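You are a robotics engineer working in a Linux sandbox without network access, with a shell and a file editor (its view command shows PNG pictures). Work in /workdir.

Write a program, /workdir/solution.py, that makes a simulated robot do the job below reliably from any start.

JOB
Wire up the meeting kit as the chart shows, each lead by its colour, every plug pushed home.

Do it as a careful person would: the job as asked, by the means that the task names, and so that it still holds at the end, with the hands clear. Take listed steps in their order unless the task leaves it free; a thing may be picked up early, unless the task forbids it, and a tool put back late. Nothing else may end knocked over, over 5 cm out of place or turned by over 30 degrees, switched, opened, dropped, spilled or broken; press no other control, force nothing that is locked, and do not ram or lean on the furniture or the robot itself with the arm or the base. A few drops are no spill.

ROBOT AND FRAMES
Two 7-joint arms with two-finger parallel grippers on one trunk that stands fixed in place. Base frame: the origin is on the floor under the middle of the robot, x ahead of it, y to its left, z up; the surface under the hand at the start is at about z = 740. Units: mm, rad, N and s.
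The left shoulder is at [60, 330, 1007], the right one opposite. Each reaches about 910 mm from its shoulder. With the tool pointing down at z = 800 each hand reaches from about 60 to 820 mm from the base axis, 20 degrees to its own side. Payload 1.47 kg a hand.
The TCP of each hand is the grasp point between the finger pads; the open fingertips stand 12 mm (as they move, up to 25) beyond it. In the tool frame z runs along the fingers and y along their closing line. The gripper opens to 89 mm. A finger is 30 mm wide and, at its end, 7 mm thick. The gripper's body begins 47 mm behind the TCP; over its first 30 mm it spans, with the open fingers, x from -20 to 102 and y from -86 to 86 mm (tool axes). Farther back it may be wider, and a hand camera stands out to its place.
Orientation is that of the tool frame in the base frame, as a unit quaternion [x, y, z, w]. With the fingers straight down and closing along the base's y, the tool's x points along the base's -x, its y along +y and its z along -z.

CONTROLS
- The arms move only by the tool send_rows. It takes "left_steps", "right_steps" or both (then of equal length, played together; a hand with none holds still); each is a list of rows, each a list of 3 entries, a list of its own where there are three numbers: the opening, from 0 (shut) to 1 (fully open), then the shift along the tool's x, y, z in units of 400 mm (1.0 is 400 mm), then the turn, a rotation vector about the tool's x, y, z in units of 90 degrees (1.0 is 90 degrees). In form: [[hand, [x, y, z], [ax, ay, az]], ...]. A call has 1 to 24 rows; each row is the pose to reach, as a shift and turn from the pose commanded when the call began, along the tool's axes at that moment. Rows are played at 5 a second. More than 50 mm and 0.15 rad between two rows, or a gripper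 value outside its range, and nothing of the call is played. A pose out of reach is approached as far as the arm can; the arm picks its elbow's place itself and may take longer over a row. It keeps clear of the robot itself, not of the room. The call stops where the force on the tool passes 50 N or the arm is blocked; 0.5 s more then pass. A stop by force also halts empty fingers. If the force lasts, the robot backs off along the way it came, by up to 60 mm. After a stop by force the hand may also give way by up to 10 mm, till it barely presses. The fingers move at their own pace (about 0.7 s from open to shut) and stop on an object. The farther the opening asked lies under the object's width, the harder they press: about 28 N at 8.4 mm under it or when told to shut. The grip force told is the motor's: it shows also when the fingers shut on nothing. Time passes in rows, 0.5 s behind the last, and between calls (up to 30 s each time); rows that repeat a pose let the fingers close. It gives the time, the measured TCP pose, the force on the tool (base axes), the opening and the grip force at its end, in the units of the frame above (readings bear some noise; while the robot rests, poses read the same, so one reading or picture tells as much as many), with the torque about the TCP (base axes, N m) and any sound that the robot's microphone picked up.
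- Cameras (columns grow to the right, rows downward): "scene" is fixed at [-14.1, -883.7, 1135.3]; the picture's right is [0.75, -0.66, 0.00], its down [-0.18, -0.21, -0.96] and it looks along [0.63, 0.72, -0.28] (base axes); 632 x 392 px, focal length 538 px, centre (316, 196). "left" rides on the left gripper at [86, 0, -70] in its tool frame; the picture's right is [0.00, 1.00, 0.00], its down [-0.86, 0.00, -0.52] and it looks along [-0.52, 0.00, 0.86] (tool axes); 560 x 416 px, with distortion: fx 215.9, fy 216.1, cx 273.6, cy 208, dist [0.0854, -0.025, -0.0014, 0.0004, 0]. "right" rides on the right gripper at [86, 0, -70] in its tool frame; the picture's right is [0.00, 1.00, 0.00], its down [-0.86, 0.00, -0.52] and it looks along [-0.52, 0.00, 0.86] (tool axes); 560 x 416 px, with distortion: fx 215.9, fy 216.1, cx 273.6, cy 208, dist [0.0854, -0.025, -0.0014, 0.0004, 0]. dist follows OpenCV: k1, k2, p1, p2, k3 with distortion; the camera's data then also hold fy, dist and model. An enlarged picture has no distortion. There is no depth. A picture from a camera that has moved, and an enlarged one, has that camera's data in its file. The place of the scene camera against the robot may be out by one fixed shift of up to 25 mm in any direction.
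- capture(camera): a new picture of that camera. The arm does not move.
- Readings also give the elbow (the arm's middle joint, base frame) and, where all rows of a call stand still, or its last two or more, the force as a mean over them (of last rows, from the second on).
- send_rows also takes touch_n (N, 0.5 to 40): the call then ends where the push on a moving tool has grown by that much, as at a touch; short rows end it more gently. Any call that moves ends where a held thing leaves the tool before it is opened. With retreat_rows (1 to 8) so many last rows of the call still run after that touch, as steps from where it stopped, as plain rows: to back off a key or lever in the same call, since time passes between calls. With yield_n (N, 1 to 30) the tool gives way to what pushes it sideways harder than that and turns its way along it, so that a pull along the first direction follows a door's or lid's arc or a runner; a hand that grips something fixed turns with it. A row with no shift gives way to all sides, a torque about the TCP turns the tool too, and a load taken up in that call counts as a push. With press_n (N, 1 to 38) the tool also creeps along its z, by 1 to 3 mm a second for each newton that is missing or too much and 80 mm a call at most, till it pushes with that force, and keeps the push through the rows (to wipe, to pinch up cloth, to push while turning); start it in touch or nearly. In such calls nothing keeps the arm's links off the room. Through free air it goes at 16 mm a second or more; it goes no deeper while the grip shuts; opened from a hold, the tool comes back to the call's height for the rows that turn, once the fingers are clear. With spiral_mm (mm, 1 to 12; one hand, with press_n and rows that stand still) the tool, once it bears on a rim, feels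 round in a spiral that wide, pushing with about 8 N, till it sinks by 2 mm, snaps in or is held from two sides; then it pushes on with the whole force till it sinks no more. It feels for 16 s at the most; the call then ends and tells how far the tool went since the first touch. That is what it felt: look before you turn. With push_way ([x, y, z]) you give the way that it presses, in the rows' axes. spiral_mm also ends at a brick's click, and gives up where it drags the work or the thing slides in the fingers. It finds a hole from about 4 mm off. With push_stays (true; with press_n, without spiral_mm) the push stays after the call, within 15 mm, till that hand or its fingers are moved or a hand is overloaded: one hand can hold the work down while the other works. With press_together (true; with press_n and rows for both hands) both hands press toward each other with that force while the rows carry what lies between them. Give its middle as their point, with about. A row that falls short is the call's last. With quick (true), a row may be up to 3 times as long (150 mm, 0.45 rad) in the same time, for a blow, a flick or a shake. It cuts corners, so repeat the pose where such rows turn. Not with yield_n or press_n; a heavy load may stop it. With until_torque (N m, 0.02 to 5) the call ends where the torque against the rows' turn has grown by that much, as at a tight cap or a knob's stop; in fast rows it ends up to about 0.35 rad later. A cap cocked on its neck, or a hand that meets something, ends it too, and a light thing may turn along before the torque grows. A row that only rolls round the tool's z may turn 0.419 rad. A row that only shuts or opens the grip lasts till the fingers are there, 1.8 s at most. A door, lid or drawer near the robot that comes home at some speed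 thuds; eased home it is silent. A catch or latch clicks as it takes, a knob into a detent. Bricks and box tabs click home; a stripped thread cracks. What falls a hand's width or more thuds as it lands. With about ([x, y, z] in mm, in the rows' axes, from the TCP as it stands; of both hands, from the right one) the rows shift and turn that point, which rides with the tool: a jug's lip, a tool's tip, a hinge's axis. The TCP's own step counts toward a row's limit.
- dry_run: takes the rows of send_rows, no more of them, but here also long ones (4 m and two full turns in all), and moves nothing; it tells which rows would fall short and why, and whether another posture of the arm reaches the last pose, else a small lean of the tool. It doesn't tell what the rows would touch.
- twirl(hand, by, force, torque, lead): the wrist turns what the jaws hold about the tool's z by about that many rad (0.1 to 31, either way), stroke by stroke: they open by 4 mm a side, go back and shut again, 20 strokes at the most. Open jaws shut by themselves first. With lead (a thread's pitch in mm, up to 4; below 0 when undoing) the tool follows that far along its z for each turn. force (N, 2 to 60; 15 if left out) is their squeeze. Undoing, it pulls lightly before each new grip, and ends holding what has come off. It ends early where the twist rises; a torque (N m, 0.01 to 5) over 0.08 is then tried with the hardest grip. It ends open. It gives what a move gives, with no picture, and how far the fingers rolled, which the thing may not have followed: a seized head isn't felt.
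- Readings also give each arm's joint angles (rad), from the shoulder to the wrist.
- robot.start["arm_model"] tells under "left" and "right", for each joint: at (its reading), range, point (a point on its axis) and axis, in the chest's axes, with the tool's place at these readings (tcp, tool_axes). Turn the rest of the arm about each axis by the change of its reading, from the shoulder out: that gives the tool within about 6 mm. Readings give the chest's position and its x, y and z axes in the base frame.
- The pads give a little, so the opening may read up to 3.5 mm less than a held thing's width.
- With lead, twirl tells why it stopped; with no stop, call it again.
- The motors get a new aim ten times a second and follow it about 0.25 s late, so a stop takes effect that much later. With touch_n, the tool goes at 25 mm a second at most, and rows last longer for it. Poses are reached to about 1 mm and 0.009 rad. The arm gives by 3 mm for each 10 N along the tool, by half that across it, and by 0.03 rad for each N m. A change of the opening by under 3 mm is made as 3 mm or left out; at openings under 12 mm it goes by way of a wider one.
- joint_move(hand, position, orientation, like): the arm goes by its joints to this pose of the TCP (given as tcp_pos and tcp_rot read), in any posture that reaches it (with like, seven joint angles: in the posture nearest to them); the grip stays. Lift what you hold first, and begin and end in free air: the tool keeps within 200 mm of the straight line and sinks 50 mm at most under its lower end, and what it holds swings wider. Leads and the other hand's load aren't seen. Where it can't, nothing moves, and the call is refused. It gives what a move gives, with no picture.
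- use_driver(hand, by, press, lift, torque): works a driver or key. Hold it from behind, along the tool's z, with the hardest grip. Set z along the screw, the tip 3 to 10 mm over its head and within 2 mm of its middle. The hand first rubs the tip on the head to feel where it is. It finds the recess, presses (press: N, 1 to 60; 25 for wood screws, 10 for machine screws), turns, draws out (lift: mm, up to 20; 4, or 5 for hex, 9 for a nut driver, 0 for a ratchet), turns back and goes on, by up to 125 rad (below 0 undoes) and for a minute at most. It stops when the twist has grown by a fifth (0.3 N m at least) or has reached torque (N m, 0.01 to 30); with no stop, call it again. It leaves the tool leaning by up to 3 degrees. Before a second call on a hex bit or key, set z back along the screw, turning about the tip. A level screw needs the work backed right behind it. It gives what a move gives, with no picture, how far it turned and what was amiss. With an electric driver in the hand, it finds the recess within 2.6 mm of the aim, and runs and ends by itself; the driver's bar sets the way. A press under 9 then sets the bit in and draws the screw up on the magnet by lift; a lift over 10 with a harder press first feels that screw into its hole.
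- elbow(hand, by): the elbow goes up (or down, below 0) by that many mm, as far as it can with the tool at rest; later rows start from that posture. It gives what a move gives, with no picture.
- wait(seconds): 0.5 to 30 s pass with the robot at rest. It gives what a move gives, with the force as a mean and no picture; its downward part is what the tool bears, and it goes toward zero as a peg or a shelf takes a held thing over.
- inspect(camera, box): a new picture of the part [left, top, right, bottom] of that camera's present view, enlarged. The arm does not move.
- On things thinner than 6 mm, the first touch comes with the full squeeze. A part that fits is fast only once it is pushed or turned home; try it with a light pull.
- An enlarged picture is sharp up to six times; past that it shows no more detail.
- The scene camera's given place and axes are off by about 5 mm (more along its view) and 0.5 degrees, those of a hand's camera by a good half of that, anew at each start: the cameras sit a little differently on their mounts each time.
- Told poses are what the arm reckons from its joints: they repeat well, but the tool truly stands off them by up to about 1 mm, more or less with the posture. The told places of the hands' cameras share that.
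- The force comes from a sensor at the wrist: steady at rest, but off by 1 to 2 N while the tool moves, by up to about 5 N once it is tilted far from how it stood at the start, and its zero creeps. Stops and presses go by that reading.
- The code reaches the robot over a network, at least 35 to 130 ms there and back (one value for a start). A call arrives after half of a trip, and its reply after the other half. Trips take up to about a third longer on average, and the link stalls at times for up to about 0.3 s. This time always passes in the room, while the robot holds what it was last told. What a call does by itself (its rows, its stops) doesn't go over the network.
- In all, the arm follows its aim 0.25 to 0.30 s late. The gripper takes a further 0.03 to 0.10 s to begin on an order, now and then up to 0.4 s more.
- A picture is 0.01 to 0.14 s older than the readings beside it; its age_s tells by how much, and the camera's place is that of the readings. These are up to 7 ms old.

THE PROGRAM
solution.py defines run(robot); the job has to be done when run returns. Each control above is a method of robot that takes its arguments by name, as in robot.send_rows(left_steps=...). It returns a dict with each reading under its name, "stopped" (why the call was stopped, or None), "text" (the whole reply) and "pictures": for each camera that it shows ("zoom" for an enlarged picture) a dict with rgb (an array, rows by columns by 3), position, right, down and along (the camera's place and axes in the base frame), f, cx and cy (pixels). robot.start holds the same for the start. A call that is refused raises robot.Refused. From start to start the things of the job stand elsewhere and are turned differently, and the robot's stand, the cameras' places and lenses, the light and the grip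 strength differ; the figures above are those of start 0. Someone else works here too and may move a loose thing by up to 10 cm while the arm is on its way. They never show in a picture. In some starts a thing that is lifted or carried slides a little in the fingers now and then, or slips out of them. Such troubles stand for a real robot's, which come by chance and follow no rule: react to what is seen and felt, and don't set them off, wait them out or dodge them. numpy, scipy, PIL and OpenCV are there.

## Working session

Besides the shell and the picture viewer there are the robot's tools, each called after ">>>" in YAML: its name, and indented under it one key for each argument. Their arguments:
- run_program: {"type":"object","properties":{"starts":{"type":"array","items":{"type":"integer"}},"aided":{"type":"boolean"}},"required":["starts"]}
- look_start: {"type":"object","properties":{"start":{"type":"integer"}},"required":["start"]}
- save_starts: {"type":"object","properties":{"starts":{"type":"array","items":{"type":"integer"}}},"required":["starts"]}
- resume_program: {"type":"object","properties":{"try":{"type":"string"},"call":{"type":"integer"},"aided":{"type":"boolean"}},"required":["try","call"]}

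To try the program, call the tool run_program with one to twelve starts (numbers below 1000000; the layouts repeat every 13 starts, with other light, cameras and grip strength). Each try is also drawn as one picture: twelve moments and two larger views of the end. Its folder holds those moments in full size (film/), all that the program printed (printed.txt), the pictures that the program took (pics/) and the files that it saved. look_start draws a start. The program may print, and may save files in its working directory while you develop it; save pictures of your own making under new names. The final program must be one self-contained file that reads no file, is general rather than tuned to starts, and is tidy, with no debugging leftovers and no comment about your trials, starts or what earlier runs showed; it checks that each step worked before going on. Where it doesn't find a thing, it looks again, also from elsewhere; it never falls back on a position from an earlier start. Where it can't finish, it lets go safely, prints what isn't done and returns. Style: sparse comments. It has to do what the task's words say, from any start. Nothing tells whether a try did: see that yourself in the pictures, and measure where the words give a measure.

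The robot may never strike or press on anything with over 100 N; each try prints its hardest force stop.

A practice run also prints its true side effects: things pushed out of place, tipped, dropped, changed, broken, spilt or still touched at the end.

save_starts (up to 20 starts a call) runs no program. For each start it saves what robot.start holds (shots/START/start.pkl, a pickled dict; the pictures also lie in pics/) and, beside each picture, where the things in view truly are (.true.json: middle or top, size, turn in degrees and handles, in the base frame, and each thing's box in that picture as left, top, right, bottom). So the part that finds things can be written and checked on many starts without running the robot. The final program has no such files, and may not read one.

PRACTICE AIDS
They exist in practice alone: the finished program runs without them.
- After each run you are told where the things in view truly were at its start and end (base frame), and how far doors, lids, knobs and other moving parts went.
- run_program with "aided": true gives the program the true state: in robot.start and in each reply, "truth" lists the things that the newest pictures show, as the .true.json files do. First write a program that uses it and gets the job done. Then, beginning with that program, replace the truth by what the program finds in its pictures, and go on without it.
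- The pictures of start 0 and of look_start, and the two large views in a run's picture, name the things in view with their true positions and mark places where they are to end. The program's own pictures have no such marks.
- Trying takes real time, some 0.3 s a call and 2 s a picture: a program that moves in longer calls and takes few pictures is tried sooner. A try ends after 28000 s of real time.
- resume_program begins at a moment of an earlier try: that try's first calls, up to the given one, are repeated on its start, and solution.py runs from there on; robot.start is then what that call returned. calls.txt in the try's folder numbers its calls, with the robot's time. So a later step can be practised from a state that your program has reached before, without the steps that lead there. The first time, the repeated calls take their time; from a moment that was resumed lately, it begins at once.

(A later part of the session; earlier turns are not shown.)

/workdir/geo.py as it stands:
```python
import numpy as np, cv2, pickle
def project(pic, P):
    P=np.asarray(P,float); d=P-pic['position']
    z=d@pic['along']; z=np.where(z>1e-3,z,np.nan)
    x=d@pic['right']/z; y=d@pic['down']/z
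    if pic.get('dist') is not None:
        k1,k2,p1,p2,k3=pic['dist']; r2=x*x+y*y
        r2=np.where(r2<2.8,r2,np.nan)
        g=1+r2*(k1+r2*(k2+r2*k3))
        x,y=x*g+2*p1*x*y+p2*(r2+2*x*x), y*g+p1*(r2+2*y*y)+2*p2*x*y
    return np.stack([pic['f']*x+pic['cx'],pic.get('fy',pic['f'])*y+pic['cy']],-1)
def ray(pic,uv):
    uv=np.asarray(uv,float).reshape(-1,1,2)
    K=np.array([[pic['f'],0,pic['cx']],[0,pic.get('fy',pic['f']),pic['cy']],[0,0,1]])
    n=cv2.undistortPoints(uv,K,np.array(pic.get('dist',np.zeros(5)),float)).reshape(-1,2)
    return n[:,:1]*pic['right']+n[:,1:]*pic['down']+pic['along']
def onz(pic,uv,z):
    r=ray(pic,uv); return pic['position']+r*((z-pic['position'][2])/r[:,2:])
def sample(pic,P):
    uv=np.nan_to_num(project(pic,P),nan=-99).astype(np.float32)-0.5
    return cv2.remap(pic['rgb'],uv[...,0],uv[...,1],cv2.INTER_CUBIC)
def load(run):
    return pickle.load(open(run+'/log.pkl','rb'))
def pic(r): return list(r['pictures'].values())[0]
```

>>> run_program:
  starts: [0]
  aided: true

```text
start 0: the program ran to its end; ended at 112 s after 106 calls; force stops 0; side effects: none; picture: runs/005_start0/film.png
truly, at the start (base frame, mm): red lead middle [456.0, 88.0, 742.0]; red plug middle [579.0, 273.0, 746.0], turned -90.0 degrees; red plug middle [577.0, -97.0, 746.0], turned -90.0 degrees; blue lead middle [383.0, 104.0, 741.0]; blue plug middle [490.0, 229.0, 748.0], turned -90.0 degrees; blue plug middle [470.0, -30.0, 747.0], turned -93.0 degrees; yellow lead middle [515.0, 183.0, 742.0]; yellow plug middle [598.0, 233.0, 747.0], turned -105.0 degrees; yellow plug middle [562.0, 98.0, 747.0], turned -105.0 degrees; green lead middle [446.0, -314.0, 742.0]; green plug middle [574.0, -132.0, 746.0], turned -91.0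 degrees; green plug middle [566.0, -502.0, 746.0], turned -91.0 degrees; orange lead middle [467.0, -309.0, 742.0]; orange plug middle [542.0, -169.0, 746.0], turned -81.0 degrees; orange plug middle [581.0, -421.0, 746.0], turned -81.0 degrees; black lead middle [547.0, -308.0, 742.0]
truly, at the end (base frame, mm): red lead middle [456.0, 88.0, 742.0]; red plug middle [579.0, 273.0, 746.0], turned -90.0 degrees; red plug middle [577.0, -97.0, 746.0], turned -90.0 degrees; blue lead middle [383.0, 104.0, 741.0]; blue plug middle [490.0, 229.0, 749.0], turned -92.0 degrees; blue plug middle [470.0, -30.0, 747.0], turned -93.0 degrees; yellow lead middle [548.0, 189.0, 751.0]; yellow plug middle [598.0, 234.0, 747.0], turned -111.0 degrees; yellow plug middle [636.0, 136.0, 768.0], turned -90.0 degrees; green lead middle [484.0, -288.0, 746.0]; green plug middle [637.0, -90.0, 768.0], turned -90.0 degrees; green plug middle [566.0, -501.0, 746.0], turned -99.0 degrees; orange lead middle [514.0, -297.0, 748.0]; orange plug middle [634.0, -174.0, 768.0], turned -90.0 degrees; orange plug middle [581.0, -420.0, 746.0], turned -84.0 degrees; black lead middle [547.0, -308.0, 742.0]
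0.02, 0.0] []
go left [557.7  99.2 811.7] -> [557.1, 99.8, 811.8] [0.1, -0.1, -0.3] 14.8 28.1 [0.01, 0.02, -0.01] []
go left [603.  135.7 803.2] -> [603.0, 136.2, 803.0] [0.1, -0.2, -0.1] 14.8 28.0 [0.02, 0.02, 0.01] []
go left [612.  135.7 788.2] -> [611.9, 136.0, 788.0] [-0.1, -0.1, 0.0] 14.8 28.1 [0.01, -0.01, 0.01] []
go left [615.  135.7 788.2] -> [614.8, 136.1, 787.9] [-0.1, -0.1, -0.2] 14.8 28.4 [0.0, -0.01, 0.0] []
go left [616.5 135.7 788.2] -> [616.2, 136.4, 787.9] [-0.1, -0.1, 0.0] 14.8 27.4 [0.02, -0.01, 0.0] []
go left [618.  135.7 788.2] -> [617.9, 136.2, 787.8] [-0.2, -0.2, -0.1] 14.8 28.0 [0.03, -0.02, 0.0] []
go left [619.5 135.7 788.2] -> [619.4, 136.4, 787.8] [-0.2, -0.3, -0.1] 14.8 28.1 [0.01, 0.0, 0.0] []
go left [621.  135.7 788.2] -> [620.7, 135.8, 787.7] [-0.7, -1.6, -0.2] 14.8 27.9 [-0.03, 0.01, -0.04] []
go left [622.5 135.7 788.2] -> [621.3, 135.8, 788.0] [-2.5, -1.5, 0.5] 14.8 27.7 [0.0, 0.01, -0.03] []
go left [624.  135.7 788.2] -> [622.6, 135.5, 788.1] [-4.2, -1.5, 0.9] 14.8 28.2 [-0.02, 0.05, -0.03] []
go left [625.5 135.7 788.2] -> [624.1, 135.4, 788.0] [-4.1, -0.8, 1.0] 14.8 27.6 [0.0, 0.03, -0.02] []
go left [627.  135.7 788.2] -> [624.3, 135.4, 788.0] [-5.5, -1.1, 1.6] 14.8 28.1 [-0.02, 0.02, -0.02] []
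go left [628.5 135.7 788.2] -> [625.6, 135.4, 788.0] [-7.1, -1.0, 2.6] 14.8 28.1 [0.01, 0.03, -0.01] []
go left [630.  135.7 788.2] -> [626.9, 135.3, 788.1] [-8.8, 0.0, 3.4] 14.8 27.3 [0.02, 0.04, 0.01] []
go left [631.5 135.7 788.2] -> [627.0, 135.3, 788.1] [-11.2, 0.5, 4.5] 14.8 28.0 [0.03, 0.06, 0.02] []
go left [633.  135.7 788.2] -> [629.3, 135.4, 788.1] [-9.1, 0.0, 3.2] 14.8 27.9 [0.01, 0.08, 0.0] []
go left [634.5 135.7 788.2] -> [629.8, 135.4, 788.2] [-12.3, 0.1, 4.8] 14.8 28.2 [0.01, 0.09, 0.01] []
go left [636.  135.7 788.2] -> [629.9, 135.4, 788.2] [-14.1, 1.0, 5.7] 14.8 27.8 [0.01, 0.1, 0.03] []
go left [637.5 135.7 788.2] -> [632.2, 135.3, 788.3] [-12.7, 0.3, 4.6] 14.8 27.8 [0.04, 0.09, 0.0] ['heard: snap']
go left [631.2 135.3 788.3] -> [632.0, 135.3, 788.1] [1.4, -2.3, -1.3] 14.8 28.0 [-0.01, 0.07, -0.06] []
go left [630.2 135.3 788.3] -> [631.9, 135.4, 788.0] [5.0, -2.9, -2.6] 14.8 27.8 [-0.03, 0.01, -0.06] []
go left [631.2 135.3 788.3] -> [631.3, 135.8, 788.0] [0.1, -0.2, 0.1] 24.8 0.1 [0.03, 0.02, 0.0] []
go left [631.2 135.3 828.3] -> [631.3, 135.9, 828.7] [-0.1, -0.2, 0.0] 24.8 0.1 [0.03, 0.0, -0.01] []
go left [572.2 135.3 868.3] -> [571.8, 135.6, 868.1] [0.0, -0.1, 0.3] 24.8 0.1 [0.01, 0.01, 0.0] []
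```

```bash
cd /workdir; sed -n 1,48p runs/005_start0/printed.txt | cut -c1-170; cat > tmp/a.py <<'E'
import sys; sys.path.insert(0,'.')
from geo import *
L=dict(load('runs/005_start0'))
def fit(a):
    o=np.zeros((416,560,3),np.uint8); o[:a.shape[0],:a.shape[1]]=a[:416,:560]; return o[::-1,::-1]
ns=['orange','green','yellow']
m=np.vstack([np.hstack([fit(pic(L[n+v])['rgb']) for v in('pre','lift','front','in')]) for n in ns])[:,:,::-1]
cv2.imwrite('tmp/m1.png',m)
m=np.vstack([np.hstack([fit(pic(L[n+v])['rgb']) for n in ns]) for v in('full','after')])[:,:,::-1]
cv2.imwrite('tmp/m2.png',m)
E
python3 tmp/a.py
```

```text
{'name': 'orange plug', 'centre': [542.0, -169.0, 746.0], 'size': [17.0, 12.0, 49.0], 'yaw': -81.0, 'tilt': 90, 'foot_top_z': [740.0, 752.0]}
go right [ 539.5 -169.4  806.7] -> [539.3, -169.8, 806.8] [0.1, 0.1, -0.1] 30.8 0.0 [-0.03, 0.01, 0.0] []
go right [ 539.5 -169.4  766.7] -> [539.4, -169.0, 766.6] [-0.3, -0.1, 0.3] 30.8 0.1 [0.0, -0.06, -0.01] []
go right [ 539.5 -169.4  766.7] -> [539.4, -169.0, 766.8] [-0.3, 0.1, 0.5] 16.8 27.3 [-0.04, -0.06, -0.01] []
go right [ 539.5 -169.4  811.7] -> [539.3, -169.8, 811.9] [-0.1, -0.3, 0.0] 16.8 27.8 [0.03, -0.02, -0.01] []
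go right [ 607.  -173.8  804.2] -> [606.9, -173.9, 803.9] [0.0, 0.2, -0.1] 16.8 28.1 [-0.04, 0.01, -0.01] []
go right [ 616.  -173.8  789.2] -> [615.9, -174.4, 788.7] [0.0, 0.0, -0.3] 16.8 28.3 [-0.01, 0.0, 0.0] []
go right [ 619.  -173.8  789.2] -> [619.1, -173.9, 788.6] [-0.2, 0.1, 0.0] 16.8 27.9 [-0.02, -0.01, 0.0] []
go right [ 620.5 -173.8  789.2] -> [620.6, -173.9, 788.9] [-0.2, 0.3, -0.4] 16.8 27.8 [-0.06, -0.03, -0.01] []
go right [ 622.  -173.8  789.2] -> [621.9, -173.6, 788.8] [0.0, 0.0, -0.3] 16.8 27.7 [0.0, 0.0, -0.01] []
go right [ 623.5 -173.8  789.2] -> [623.3, -173.6, 788.9] [-0.5, 0.2, 0.1] 16.8 28.5 [0.0, -0.03, 0.0] []
go right [ 625.  -173.8  789.2] -> [624.2, -173.3, 789.0] [-2.6, 0.0, 0.5] 16.8 28.0 [-0.03, 0.02, -0.01] []
go right [ 626.5 -173.8  789.2] -> [624.9, -173.4, 789.0] [-3.8, 0.2, 1.1] 16.8 27.5 [0.0, 0.06, 0.0] []
go right [ 628.  -173.8  789.2] -> [625.3, -173.3, 789.1] [-6.4, -0.9, 2.6] 16.8 28.2 [-0.04, 0.09, -0.02] []
go right [ 629.5 -173.8  789.2] -> [625.7, -173.5, 789.1] [-8.6, -0.4, 3.5] 16.8 27.6 [-0.05, 0.09, -0.01] []
go right [ 631.  -173.8  789.2] -> [626.8, -173.7, 789.1] [-9.4, -0.9, 3.9] 16.8 28.4 [-0.03, 0.09, -0.03] []
go right [ 632.5 -173.8  789.2] -> [627.3, -173.7, 789.1] [-12.1, -1.3, 5.1] 16.8 27.6 [-0.03, 0.13, -0.04] []
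go right [ 634.  -173.8  789.2] -> [628.3, -173.6, 789.1] [-13.6, -2.0, 5.6] 16.8 27.9 [0.0, 0.17, -0.05] []
go right [ 635.5 -173.8  789.2] -> [632.2, -173.6, 789.0] [-9.3, -0.8, 3.9] 16.8 27.1 [-0.05, 0.09, -0.03] ['heard: snap']
go right [ 637.  -173.8  789.2] -> [632.3, -173.6, 789.0] [-12.5, -1.2, 5.3] 16.8 27.8 [-0.07, 0.06, -0.02] []
go right [ 638.5 -173.8  789.2] -> [632.3, -173.6, 789.0] [-15.9, -2.0, 6.5] 16.8 28.0 [-0.09, 0.07, 0.0] []
go right [ 631.3 -173.6  789. ] -> [632.0, -173.7, 788.8] [2.3, 0.8, -1.9] 16.8 28.1 [-0.03, -0.06, 0.01] []
go right [ 630.3 -173.6  789. ] -> [632.0, -173.7, 788.8] [2.3, 0.9, -1.9] 16.8 27.8 [-0.04, -0.06, 0.01] []
go right [ 631.3 -173.6  789. ] -> [630.5, -173.7, 788.8] [-0.1, 0.0, 0.0] 26.7 0.2 [-0.01, -0.02, 0.0] []
go right [ 631.3 -173.6  829. ] -> [631.2, -173.8, 828.9] [-0.1, 0.3, 0.0] 26.7 0.0 [-0.04, -0.01, 0.0] []
go right [ 572.3 -173.6  869. ] -> [572.0, -173.9, 869.0] [0.3, 0.4, -0.1] 26.7 0.1 [-0.06, 0.04, -0.02] []
{'name': 'green plug', 'centre': [574.0, -132.0, 746.0], 'size': [12.0, 12.0, 54.0], 'yaw': -91.0, 'tilt': 90, 'foot_top_z': [740.0, 752.0]}
go right [ 569.  -131.9  806.7] -> [568.7, -131.8, 806.4] [0.0, 0.2, -0.2] 26.7 0.1 [-0.03, 0.0, -0.03] []
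go right [ 569.  -131.9  766.7] -> [568.3, -132.1, 766.4] [0.0, 0.1, -0.2] 26.7 0.0 [-0.03, 0.01, 0.0] []
go right [ 569.  -131.9  766.7] -> [568.5, -131.9, 766.8] [0.3, 0.4, 0.2] 12.0 27.7 [-0.05, 0.04, 0.0] []
go right [ 569.  -131.9  811.7] -> [568.7, -131.7, 811.7] [0.0, 0.0, -0.2] 12.0 27.9 [-0.01, -0.01, -0.02] []
go right [602.  -89.8 804.2] -> [601.6, -89.8, 803.7] [0.3, -0.1, -0.3] 12.0 27.9 [0.0, 0.06, 0.0] []
go right [611.  -89.8 789.2] -> [610.7, -89.8, 789.5] [-0.1, 0.0, -0.1] 12.0 28.4 [-0.03, -0.01, 0.0] []
go right [614.  -89.8 789.2] -> [614.0, -89.5, 789.5] [0.1, 0.1, 0.0] 12.0 28.2 [-0.04, 0.01, -0.01] []
go right [615.5 -89.8 789.2] -> [615.5, -89.4, 789.4] [-0.1, -0.1, -0.4] 12.0 27.9 [0.0, 0.0, -0.01] []
go right [617.  -89.8 789.2] -> [617.0, -89.4, 789.4] [0.1, -0.1, -0.3] 12.0 28.3 [-0.02, 0.03, -0.01] []
go right [618.5 -89.8 789.2] -> [618.3, -89.2, 789.1] [0.2, -0.1, -0.2] 12.0 27.9 [-0.01, 0.03, -0.03] []
go right [620.  -89.8 789.2] -> [620.0, -89.7, 789.0] [0.0, -1.4, -0.4] 12.0 27.9 [0.0, 0.02, -0.05] []
go right [621.5 -89.8 789.2] -> [621.0, -89.7, 788.9] [-2.1, -1.6, 0.3] 12.0 28.0 [0.02, 0.01, -0.04] []
go right [623.  -89.8 789.2] -> [621.7, -89.8, 788.8] [-3.6, -1.5, 1.2] 12.0 27.5 [-0.03, 0.04, -0.05] []
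go right [624.5 -89.8 789.2] -> [623.2, -89.8, 788.7] [-4.6, -1.6, 1.9] 12.0 28.4 [-0.1, 0.03, -0.07] []
go right [626.  -89.8 789.2] -> [624.5, -90.0, 788.9] [-4.6, -1.7, 1.2] 12.0 27.7 [-0.07, 0.04, -0.07] []
go right [627.5 -89.8 789.2] -> [625.3, -89.8, 789.1] [-6.0, -2.0, 1.7] 12.0 28.0 [-0.12, 0.09, -0.08] []
go right [629.  -89.8 789.2] -> [625.7, -89.7, 789.1] [-7.6, -2.5, 2.3] 12.0 27.4 [-0.1, 0.09, -0.1] []
go right [630.5 -89.8 789.2] -> [626.7, -89.8, 789.2] [-9.7, -3.2, 3.4] 12.0 28.0 [-0.08, 0.13, -0.11] []
go right [632.  -89.8 789.2] -> [627.1, -89.9, 789.2] [-11.0, -2.8, 4.1] 12.0 28.0 [-0.1, 0.12, -0.1] []
go right [633.5 -89.8 789.2] -> [628.0, -89.8, 789.3] [-14.1, -3.5, 5.4] 12.0 27.9 [-0.12, 0.14, -0.12] []
go right [635.  -89.8 789.2] -> [629.7, -89.7, 789.0] [-13.6, -3.3, 5.2] 12.0 28.3 [-0.13, 0.15, -0.11] []
```

View /workdir/tmp/m1.png

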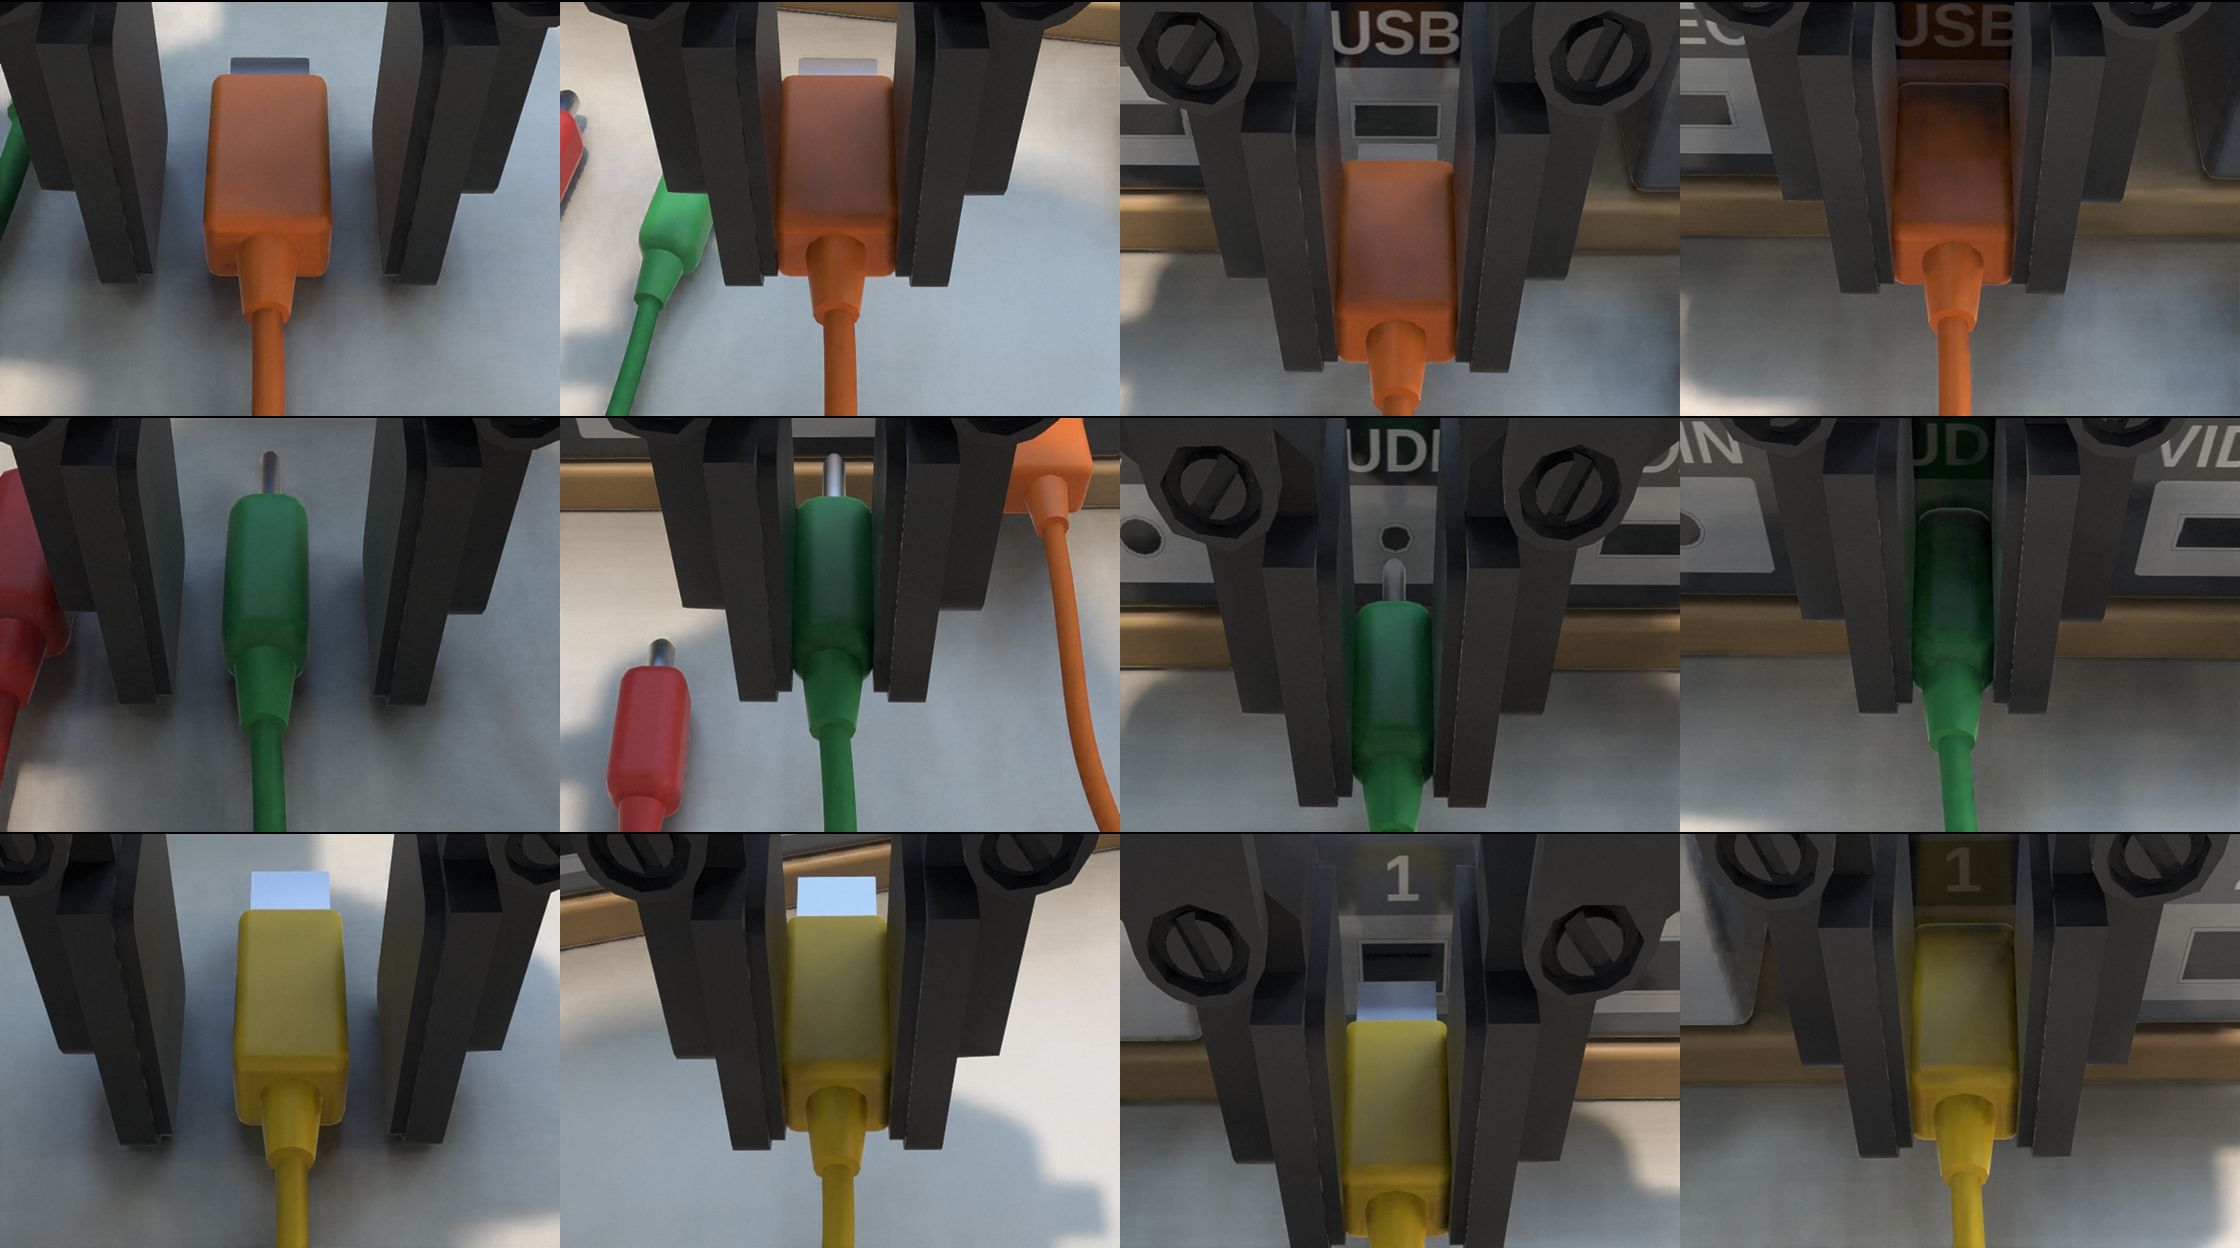

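View /workdir/tmp/m2.png

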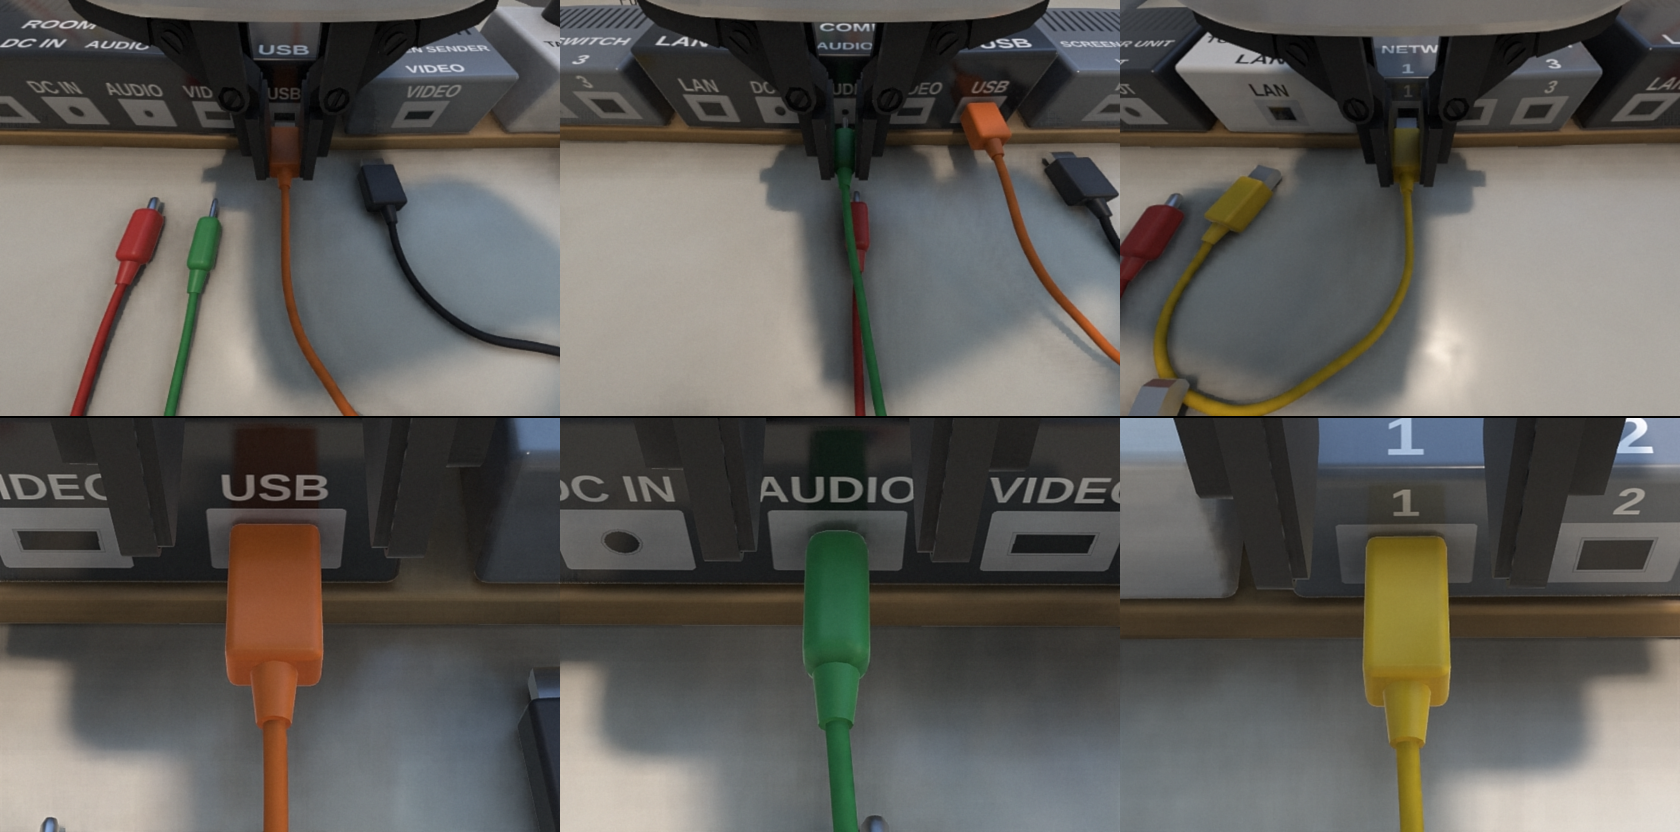

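```bash
cd /workdir; cat > tmp/a.py <<'E'
import sys; sys.path.insert(0,'.')
from geo import *
from scipy.spatial.transform import Rotation as Rot
tiles=[]
for s in range(13):
    d=pickle.load(open(f'shots/{s}/start.pkl','rb'))
    for h in ('left','right'):
        p=d['pictures'][h]; R=Rot.from_quat(d[h+'_tcp_rot']).as_matrix(); t=np.array(d[h+'_tcp_pos'])
        A=R.T@np.array([p['right'],p['down'],p['along']]).T
        print(s,h,(R.T@(p['position']-t)).round(1),A[:,2].round(4),A[:,0].round(4),d[h+'_opening'])
        if h=='left' and s<8: tiles.append(np.hstack([cv2.resize(p['rgb'][235:275,u:u+40],None,fx=6,fy=6,interpolation=cv2.INTER_CUBIC) for u in (160,350)]))
cv2.imwrite('tmp/m1.png',np.vstack([np.hstack(tiles[i*2:i*2+2]) for i in range(4)])[:,:,::-1])
for r in ('005_start0',):
    L=load('runs/'+r)
    for n,d in L:
        h='left' if 'yellow' in n else 'right'
        p=pic(d); R=Rot.from_quat(d[h+'_tcp_rot']).as_matrix(); t=np.array(d[h+'_tcp_pos'])
        A=R.T@np.array([p['right'],p['down'],p['along']]).T
        print(n,(R.T@(p['position']-t)).round(1),A[:,2].round(4),A[:,0].round(4),p['f'],p['cx'],p['cy'],p['age_s'])
E
python3 tmp/a.py
```

```text
0 left [ 84.8  -0.3 -69.7] [-5.174e-01 -4.000e-04  8.557e-01] [-1.1e-03  1.0e+00 -3.0e-04] 88.8
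0 right [ 87.2   1.1 -70.1] [-0.5165 -0.0014  0.8563] [-1.9e-03  1.0e+00  5.0e-04] 88.8
1 left [ 85.4  -0.5 -69.8] [-0.5184  0.0022  0.8551] [ 0.0021  1.     -0.0014] 88.8
1 right [ 86.9   0.8 -70.2] [-0.5185  0.0011  0.8551] [0.0022 1.     0.    ] 88.8
2 left [ 86.9   0.8 -69.7] [-5.160e-01 -7.000e-04  8.565e-01] [-9.e-04  1.e+00  3.e-04] 88.7
2 right [ 86.3  -1.4 -70.2] [-5.169e-01 -3.000e-04  8.560e-01] [-4.e-04  1.e+00  1.e-04] 88.7
3 left [ 87.5  -0.5 -69.5] [-5.164e-01  6.000e-04  8.563e-01] [2.6e-03 1.0e+00 9.0e-04] 88.9
3 right [ 85.1   0.1 -70.2] [-5.172e-01 -1.000e-04  8.558e-01] [1.2e-03 1.0e+00 8.0e-04] 88.9
4 left [ 86.4   1.5 -69.6] [-5.168e-01  7.000e-04  8.562e-01] [-6.0e-04  1.0e+00 -1.2e-03] 88.8
4 right [ 87.1  -0.9 -70.2] [-5.157e-01  2.000e-04  8.568e-01] [-0.0012  1.     -0.001 ] 88.8
5 left [ 85.   -0.7 -69.6] [-5.176e-01 -8.000e-04  8.557e-01] [-1.3e-03  1.0e+00  1.0e-04] 88.7
5 right [ 87.1   1.4 -70.3] [-0.5161 -0.0015  0.8564] [-1.8e-03  1.0e+00  6.0e-04] 88.7
6 left [ 86.9  -0.9 -70. ] [-0.5165  0.0012  0.8562] [-1.0e-04  1.0e+00 -1.5e-03] 88.8
6 right [ 85.4   0.6 -70.1] [-0.5178  0.      0.8556] [-0.0016  1.     -0.001 ] 88.8
7 left [ 85.4  -0.7 -69.6] [-5.171e-01 -5.000e-04  8.560e-01] [-6.e-04  1.e+00  4.e-04] 88.8
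7 right [ 86.2   1.2 -70.4] [-5.172e-01  6.000e-04  8.559e-01] [1.8e-03 1.0e+00 4.0e-04] 88.8
8 left [ 85.2  -0.1 -69.3] [-0.5172 -0.001   0.8559] [5.0e-04 1.0e+00 1.4e-03] 88.7
8 right [ 87.5   0.  -70.3] [-5.171e-01 -7.000e-04  8.560e-01] [-0.e+00  1.e+00  8.e-04] 88.7
9 left [ 85.7   0.7 -69.6] [-0.5176  0.      0.8557] [-1.3e-03  1.0e+00 -8.0e-04] 88.7
9 right [ 87.4  -0.6 -69.9] [-5.171e-01 -4.000e-04  8.560e-01] [-1.7e-03  1.0e+00 -6.0e-04] 88.7
10 left [ 86.    1.3 -69.7] [-0.5169 -0.0016  0.8561] [-1.5e-03  1.0e+00  9.0e-04] 88.8
10 right [ 87.1  -1.2 -70.4] [-0.5166 -0.0011  0.8561] [-1.2e-03  1.0e+00  5.0e-04] 88.8
11 left [ 86.8   0.8 -69.7] [-0.519  -0.0012  0.8548] [-3.0e-04  1.0e+00  1.2e-03] 88.8
11 right [ 86.4  -1.1 -70. ] [-5.182e-01 -2.000e-04  8.553e-01] [6.e-04 1.e+00 6.e-04] 88.8
12 left [ 87.5   0.1 -69.6] [-0.5156  0.0011  0.8568] [ 1.0e-04  1.0e+00 -1.4e-03] 88.7
12 right [ 85.   -1.1 -70.4] [-5.164e-01  5.000e-04  8.563e-01] [ 5.e-04  1.e+00 -3.e-04] 88.7Traceback (most recent call last):
  File "/workdir/tmp/a.py", line 17, in <module>
    p=pic(d); R=Rot.from_quat(d[h+'_tcp_rot']).as_matrix(); t=np.array(d[h+'_tcp_pos'])
                              ~^^^^^^^^^^^^^^
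KeyError: 'right_tcp_rot'
```

View /workdir/tmp/m1.png

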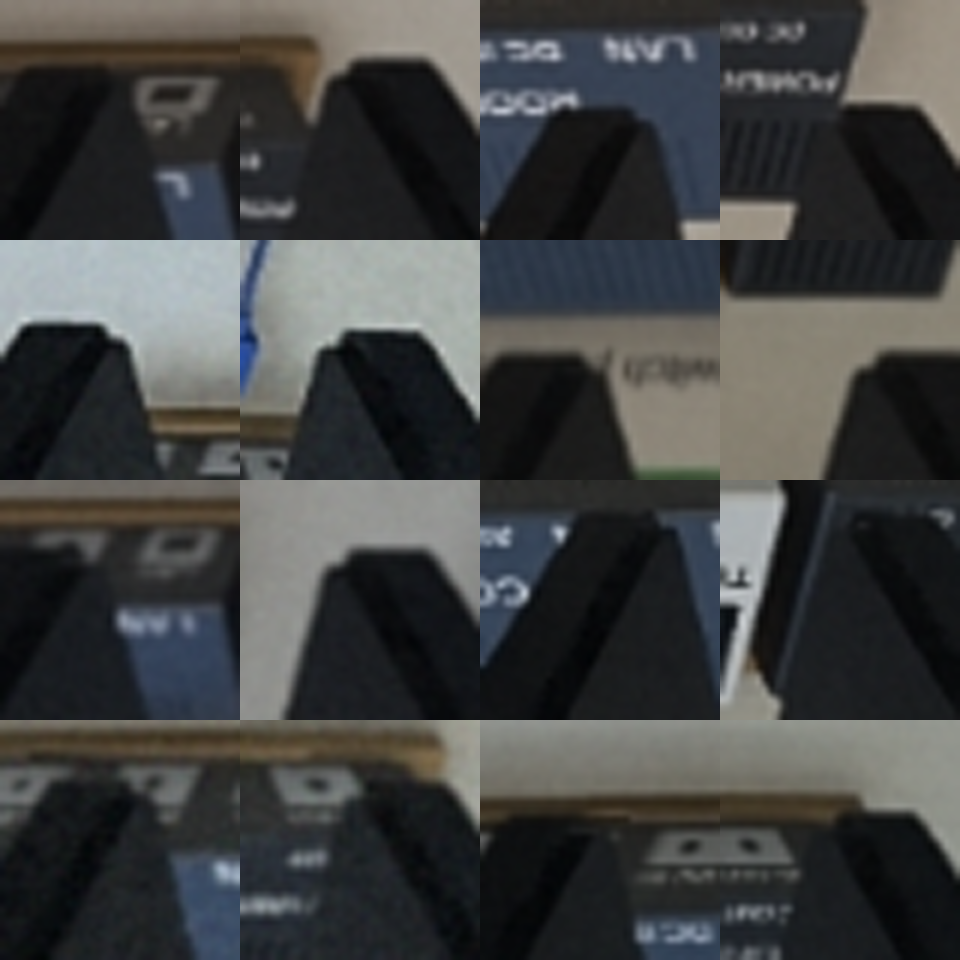

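```bash
cd /workdir; cat > tmp/a.py <<'E'
import sys; sys.path.insert(0,'.')
from geo import *
from scipy.spatial.transform import Rotation as Rot
for r in ('002_start0','005_start0',):
    L=load('runs/'+r)
    for n,d in L:
        h=list(d['pictures'])[0]
        p=pic(d)
        if h=='zoom':
            if n.endswith('z') and '4' in n: print(n,list(d.keys()),d['text'],p['f'],p['cx'],p['cy'],p['position'])
            continue
        if h+'_tcp_rot' not in d: print(n,list(d.keys()),d['text'],p['position']); continue
        R=Rot.from_quat(d[h+'_tcp_rot']).as_matrix(); t=np.array(d[h+'_tcp_pos'])
        A=R.T@np.array([p['right'],p['down'],p['along']]).T
        print(n,(R.T@(p['position']-t)).round(1),A[:,2].round(4),A[:,0].round(4),p['f'],p['cx'],p['cy'],p['age_s'])
L=dict(load('runs/005_start0'))
for n in ('orangepre','orangegrip','orangelift','orangefront','greenpre','greenfront','yellowpre','yellowfront'):
    p=pic(L[n]); print(n,p['position'],p['along'],p['right'])
E
python3 tmp/a.py; grep -n "537\|557.7" runs/005_start0/printed.txt | head
```

```text
left280 ['stopped', 'text', 'taken', 'truth', 'pictures'] taken [473.3 280.2 837. ]
left160 ['stopped', 'text', 'taken', 'truth', 'pictures'] taken [473.9 160.2 837.1]
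left40 ['stopped', 'text', 'taken', 'truth', 'pictures'] taken [473.   40.2 836.5]
left40z ['stopped', 'text', '2.98 times; it has an f, cx and cy of its own', 'truth', 'pictures'] 2.98 times; it has an f, cx and cy of its own 644.2 276.0 200.6 [473.1  40.2 836.5]
right-80 ['stopped', 'text', 'taken', 'truth', 'pictures'] taken [470.7 -80.2 837.7]
right-200 ['stopped', 'text', 'taken', 'truth', 'pictures'] taken [ 470.1 -198.9  836.4]
right-320 ['stopped', 'text', 'taken', 'truth', 'pictures'] taken [ 470.9 -319.   836.9]
right-440 ['stopped', 'text', 'taken', 'truth', 'pictures'] taken [ 471.1 -439.2  836.3]
right-440z ['stopped', 'text', '2.98 times; it has an f, cx and cy of its own', 'truth', 'pictures'] 2.98 times; it has an f, cx and cy of its own 644.2 276.0 200.6 [ 471.  -439.2  836.3]
c ['stopped', 'text', 'taken', 'truth', 'pictures'] taken [ 4.505e+02 -8.000e-01  9.390e+02]
orangefull ['stopped', 'text', 'taken', 'truth', 'pictures'] taken [ 528.6 -173.5  859.1]
greenfull ['stopped', 'text', 'taken', 'truth', 'pictures'] taken [523.6 -89.  859.8]
yellowfull ['stopped', 'text', 'taken', 'truth', 'pictures'] taken [527.  135.4 857.5]
orangepre [ 452.7 -182.   836.7] [ 0.513   0.0814 -0.8544] [-1.575e-01  9.876e-01 -5.000e-04]
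orangegrip [ 452.7 -182.   836.8] [ 0.5133  0.0812 -0.8543] [-1.574e-01  9.876e-01 -7.000e-04]
orangelift [ 453.  -182.8  881.8] [ 0.5131  0.0816 -0.8544] [-0.1572  0.9876 -0.    ]
orangefront [ 528.6 -173.5  859.1] [ 0.5162 -0.0023 -0.8565] [ 0.0021  1.     -0.0014]
greenpre [ 481.2 -130.4  836.8] [ 0.5154 -0.0082 -0.8569] [ 1.530e-02  9.999e-01 -5.000e-04]
greenfront [523.6 -89.  859.7] [ 0.5161 -0.0009 -0.8565] [ 9.e-04  1.e+00 -5.e-04]
yellowpre [475.3 121.6 836.2] [ 0.5016 -0.1373 -0.8541] [ 0.2594  0.9657 -0.003 ]
yellowfront [527.  135.3 857.5] [ 0.5175  0.0045 -0.8556] [-0.0014  1.      0.0043]
58:go left [557.7  99.2 806.7] -> [557.5, 99.7, 806.8] [0.1, -0.1, 0.0] 28.8 0.1 [0.02, 0.01, 0.0] []
59:go left [557.7  99.2 766.7] -> [557.4, 99.5, 766.8] [0.1, -0.3, 0.2] 28.8 0.0 [0.04, 0.02, 0.01] []
60:go left [557.7  99.2 766.7] -> [557.2, 99.5, 767.2] [0.2, 0.1, 0.3] 14.8 27.9 [0.01, 0.02, 0.0] []
61:go left [557.7  99.2 811.7] -> [557.1, 99.8, 811.8] [0.1, -0.1, -0.3] 14.8 28.1 [0.01, 0.02, -0.01] []
```

```bash
cd /workdir; cat > tmp/a.py <<'E'
import sys; sys.path.insert(0,'.')
from geo import *
L=dict(load('runs/002_start0'))
s=3.0
def face(p,u0,u1,x=648):
    us=np.arange(u0,u1,1/s); zs=np.arange(830,735,-1/s)
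    U,Z=np.meshgrid(us,zs); im=sample(p,np.stack([np.full_like(U,x),304.2-U,Z],-1))
    im=np.clip(im*1.4,0,255).astype(np.uint8)
    for u in range(int(u0/20)*20,u1,20):
        cv2.line(im,(int((u-u0)*s),0),(int((u-u0)*s),12),(255,255,0)); cv2.putText(im,str(u),(int((u-u0)*s)-10,24),0,0.4,(255,255,0))
    for z in range(740,830,10): cv2.line(im,(0,int((830-z)*s)),(12,int((830-z)*s)),(255,255,0)); cv2.putText(im,str(z),(14,int((830-z)*s)+4),0,0.4,(255,255,0))
    return im
rows=[np.hstack([face(pic(L['left280']),-70,90),face(pic(L['left160']),30,330)]),np.hstack([face(pic(L['left40']),200,340),face(pic(L['right-200']),380,700)]),np.hstack([face(pic(L['right-320']),560,740),face(pic(L['right-440']),600,880)])]
w=min(r.shape[1] for r in rows)
cv2.imwrite('tmp/m1.png',np.vstack([r[:,:w] for r in rows])[:,:,::-1])
E
python3 tmp/a.py
cat > kin.py <<'E'
import numpy as np
from scipy.spatial.transform import Rotation as Rot
class Kin:
    def __init__(s,start,h):
        m=start['arm_model'][h]; s.o=np.array(start['chest position']); s.q0=np.array(m['at']); s.lim=np.array(m['range'])
        s.pt=np.array(m['point'])+s.o; s.ax=np.array(m['axis']); s.ax/=np.linalg.norm(s.ax,axis=1)[:,None]
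        s.tcp=np.array(m['tcp'])+s.o; s.R=np.array(m['tool_axes']).T
    def fk(s,q):
        Rs=Rot.from_rotvec(s.ax*(q-s.q0)[:,None]).as_matrix(); R=np.eye(3); t=np.zeros(3); pts=[];axs=[]
        for i in range(7):
            pts.append(R@s.pt[i]+t); axs.append(R@s.ax[i]); t=t+R@(s.pt[i]-Rs[i]@s.pt[i]); R=R@Rs[i]
        return R@s.tcp+t,R@s.R,np.array(pts),np.array(axs)
    def follow(s,q,p,R,n=20):
        p0,R0,_,_=s.fk(q); w=Rot.from_matrix(R@R0.T).as_rotvec()
        for k in list(range(1,n+1))+[n,n]:
            pt=p0+(p-p0)*k/n; Rt=Rot.from_rotvec(w*k/n).as_matrix()@R0
            pc,Rc,pts,axs=s.fk(q)
            J=np.vstack([np.cross(axs,pc-pts).T/1000,axs.T]); e=np.r_[(pt-pc)/1000,Rot.from_matrix(Rt@Rc.T).as_rotvec()]
            q=q+J.T@np.linalg.solve(J@J.T+1e-5*np.eye(6),e)
        return q
E
cat > tmp/b.py <<'E'
import sys,re,pickle; sys.path.insert(0,'.')
from kin import *
st=pickle.load(open('shots/0/start.pkl','rb'))
K={h:Kin(st,h) for h in('left','right')}; q={h:K[h].q0 for h in K}
for l in open('runs/003_start0/printed.txt').read().split('\n'):
    m=re.match(r'go (\w+) .*-> (\[.*?\]).* el (\[.*?\]) (\[.*?\])',l)
    if not m: continue
    h=m[1]; p,el,qq=[np.array(eval(m[i])) for i in(2,3,4)]
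    pred=K[h].follow(q[h],p,np.diag([-1.,1,-1])); f=K[h].fk(qq)
    if abs(p[1]+560)>5: print(h,p,(f[0]-p).round(1),(f[2][3]-el).round(0),(pred-qq).round(2))
    q[h]=qq
E
python3 tmp/b.py
```

```text
left [500.3 163.5 899.8] [-0.4 -0.7 -0.4] [ 0. -1. -0.] [ 0.01 -0.   -0.01 -0.    0.    0.    0.  ]
left [579.9 280.3 800.3] [-0.2  0.1 -0.3] [-0. -0. -1.] [ 0.29  0.02 -0.31 -0.    0.19  0.01 -0.13]
left [579.6 160.3 800.4] [ 0.  -0.3  0.2] [ 0. -1.  0.] [ 0.02  0.   -0.02 -0.    0.01  0.   -0.01]
left [580.   39.6 799.8] [0.2 0.5 0.2] [ 0. -0.  0.] [-0.01  0.    0.02 -0.   -0.01  0.    0.01]
left [580.  -60.5 800. ] [-0.2 -0.8  0.9] [ 0.  0. -0.] [ 0.01  0.   -0.02 -0.    0.01  0.   -0.01]
left [4.797e+02 2.000e-01 8.002e+02] [0.1 0.2 0.4] [0. 0. 0.] [-0.02  0.    0.02 -0.   -0.01  0.    0.01]
left [399.8 101.  800.2] [ 0.3 -0.4  0.3] [ 0. -0. -0.] [ 0.02  0.   -0.02 -0.    0.    0.   -0.  ]
left [399.5 249.9 800.2] [ 0.2 -0.1  0.3] [-0.  0. -0.] [ 0.01  0.   -0.01 -0.   -0.    0.    0.  ]
left [329.7 300.  799.7] [-0.1 -0.2 -0.3] [-0.  0. -1.] [-0. -0.  0. -0.  0.  0. -0.]
left [499.8 300.5 800.1] [ 0.3 -0.4  0.6] [-1. -0.  0.] [ 0.24  0.   -0.24  0.    0.08  0.   -0.06]
left [499.6 200.4 900.5] [ 0.1  0.1 -0.7] [ 0. -0. -1.] [ 0. -0. -0. -0.  0.  0. -0.]
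left [ 432.5  163.1 1034.3] [-0.3  0.4 -0.8] [ 1.  0. -0.] [-0.01  0.    0.01 -0.    0.    0.   -0.  ]
right [ 499.9 -163.2  900.2] [0.1 0.6 0.3] [ 1. -0. -0.] [-0.02 -0.02  0.02  0.   -0.03  0.01  0.02]
right [ 579.4 -280.   799.8] [0.1 0.2 0.2] [0. 0. 0.] [-0.   -0.    0.    0.   -0.01  0.    0.01]
right [ 579.5 -159.5  799.5] [-0.3 -0.3 -0.7] [ 0. -0. -0.] [ 0.  0. -0. -0.  0. -0.  0.]
right [579.5 -39.9 799.3] [ 0.1 -0.8 -0.2] [ 0. -0. -0.] [ 0.07  0.06 -0.11  0.01  0.1  -0.05 -0.05]
right [578.4  60.5 799. ] [-0.4  0.2  0.1] [ 0.  0. -0.] [ 0.17  0.46 -0.67  0.04  0.68 -0.42 -0.15]
right [ 4.797e+02 -2.000e-01  7.996e+02] [0.4 0.2 0.5] [0. 0. 1.] [-0.    0.01 -0.01  0.    0.01 -0.01 -0.  ]
right [ 399.8 -100.   800. ] [ 0.1 -0.1 -0.1] [0. 0. 0.] [-0. -0.  0.  0. -0.  0.  0.]
right [ 399.9 -250.2  799.9] [-0.6  0.5 -0.3] [ 0.  1. -0.] [-0. -0.  0.  0. -0.  0. -0.]
right [ 330.3 -300.3  800.1] [ 0.4 -0.4  0.3] [-1.  0.  0.] [ 0. -0. -0.  0. -0.  0. -0.]
right [ 500.1 -300.3  799.9] [-0.4  0.5 -0.3] [ 0.  0. -1.] [-0. -0.  0.  0. -0. -0. -0.]
right [ 499.5 -199.5  900.2] [-0.  -0.3  0. ] [-0.  0.  0.] [-0. -0.  0.  0. -0. -0.  0.]
right [ 432.8 -162.7 1034.2] [-0.3  0.6  0.4] [0. 0. 0.] [-0. -0.  0.  0. -0. -0. -0.]
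right [ 500.  -163.6  899.2] [-0.   0.1 -0.1] [ 1. -0. -1.] [ 0.09 -0.59  0.24 -0.05 -0.43  0.48  0.22]
right [ 579.5 -280.3  799.2] [-0.3  0.4  0.3] [-0. -0. -0.] [-0.  0. -0.  0. -0. -0. -0.]
right [ 399.7 -250.4  799.5] [0.1 0.2 0. ] [ 0. -0. -0.] [-0. -0.  0.  0. -0.  0.  0.]
```

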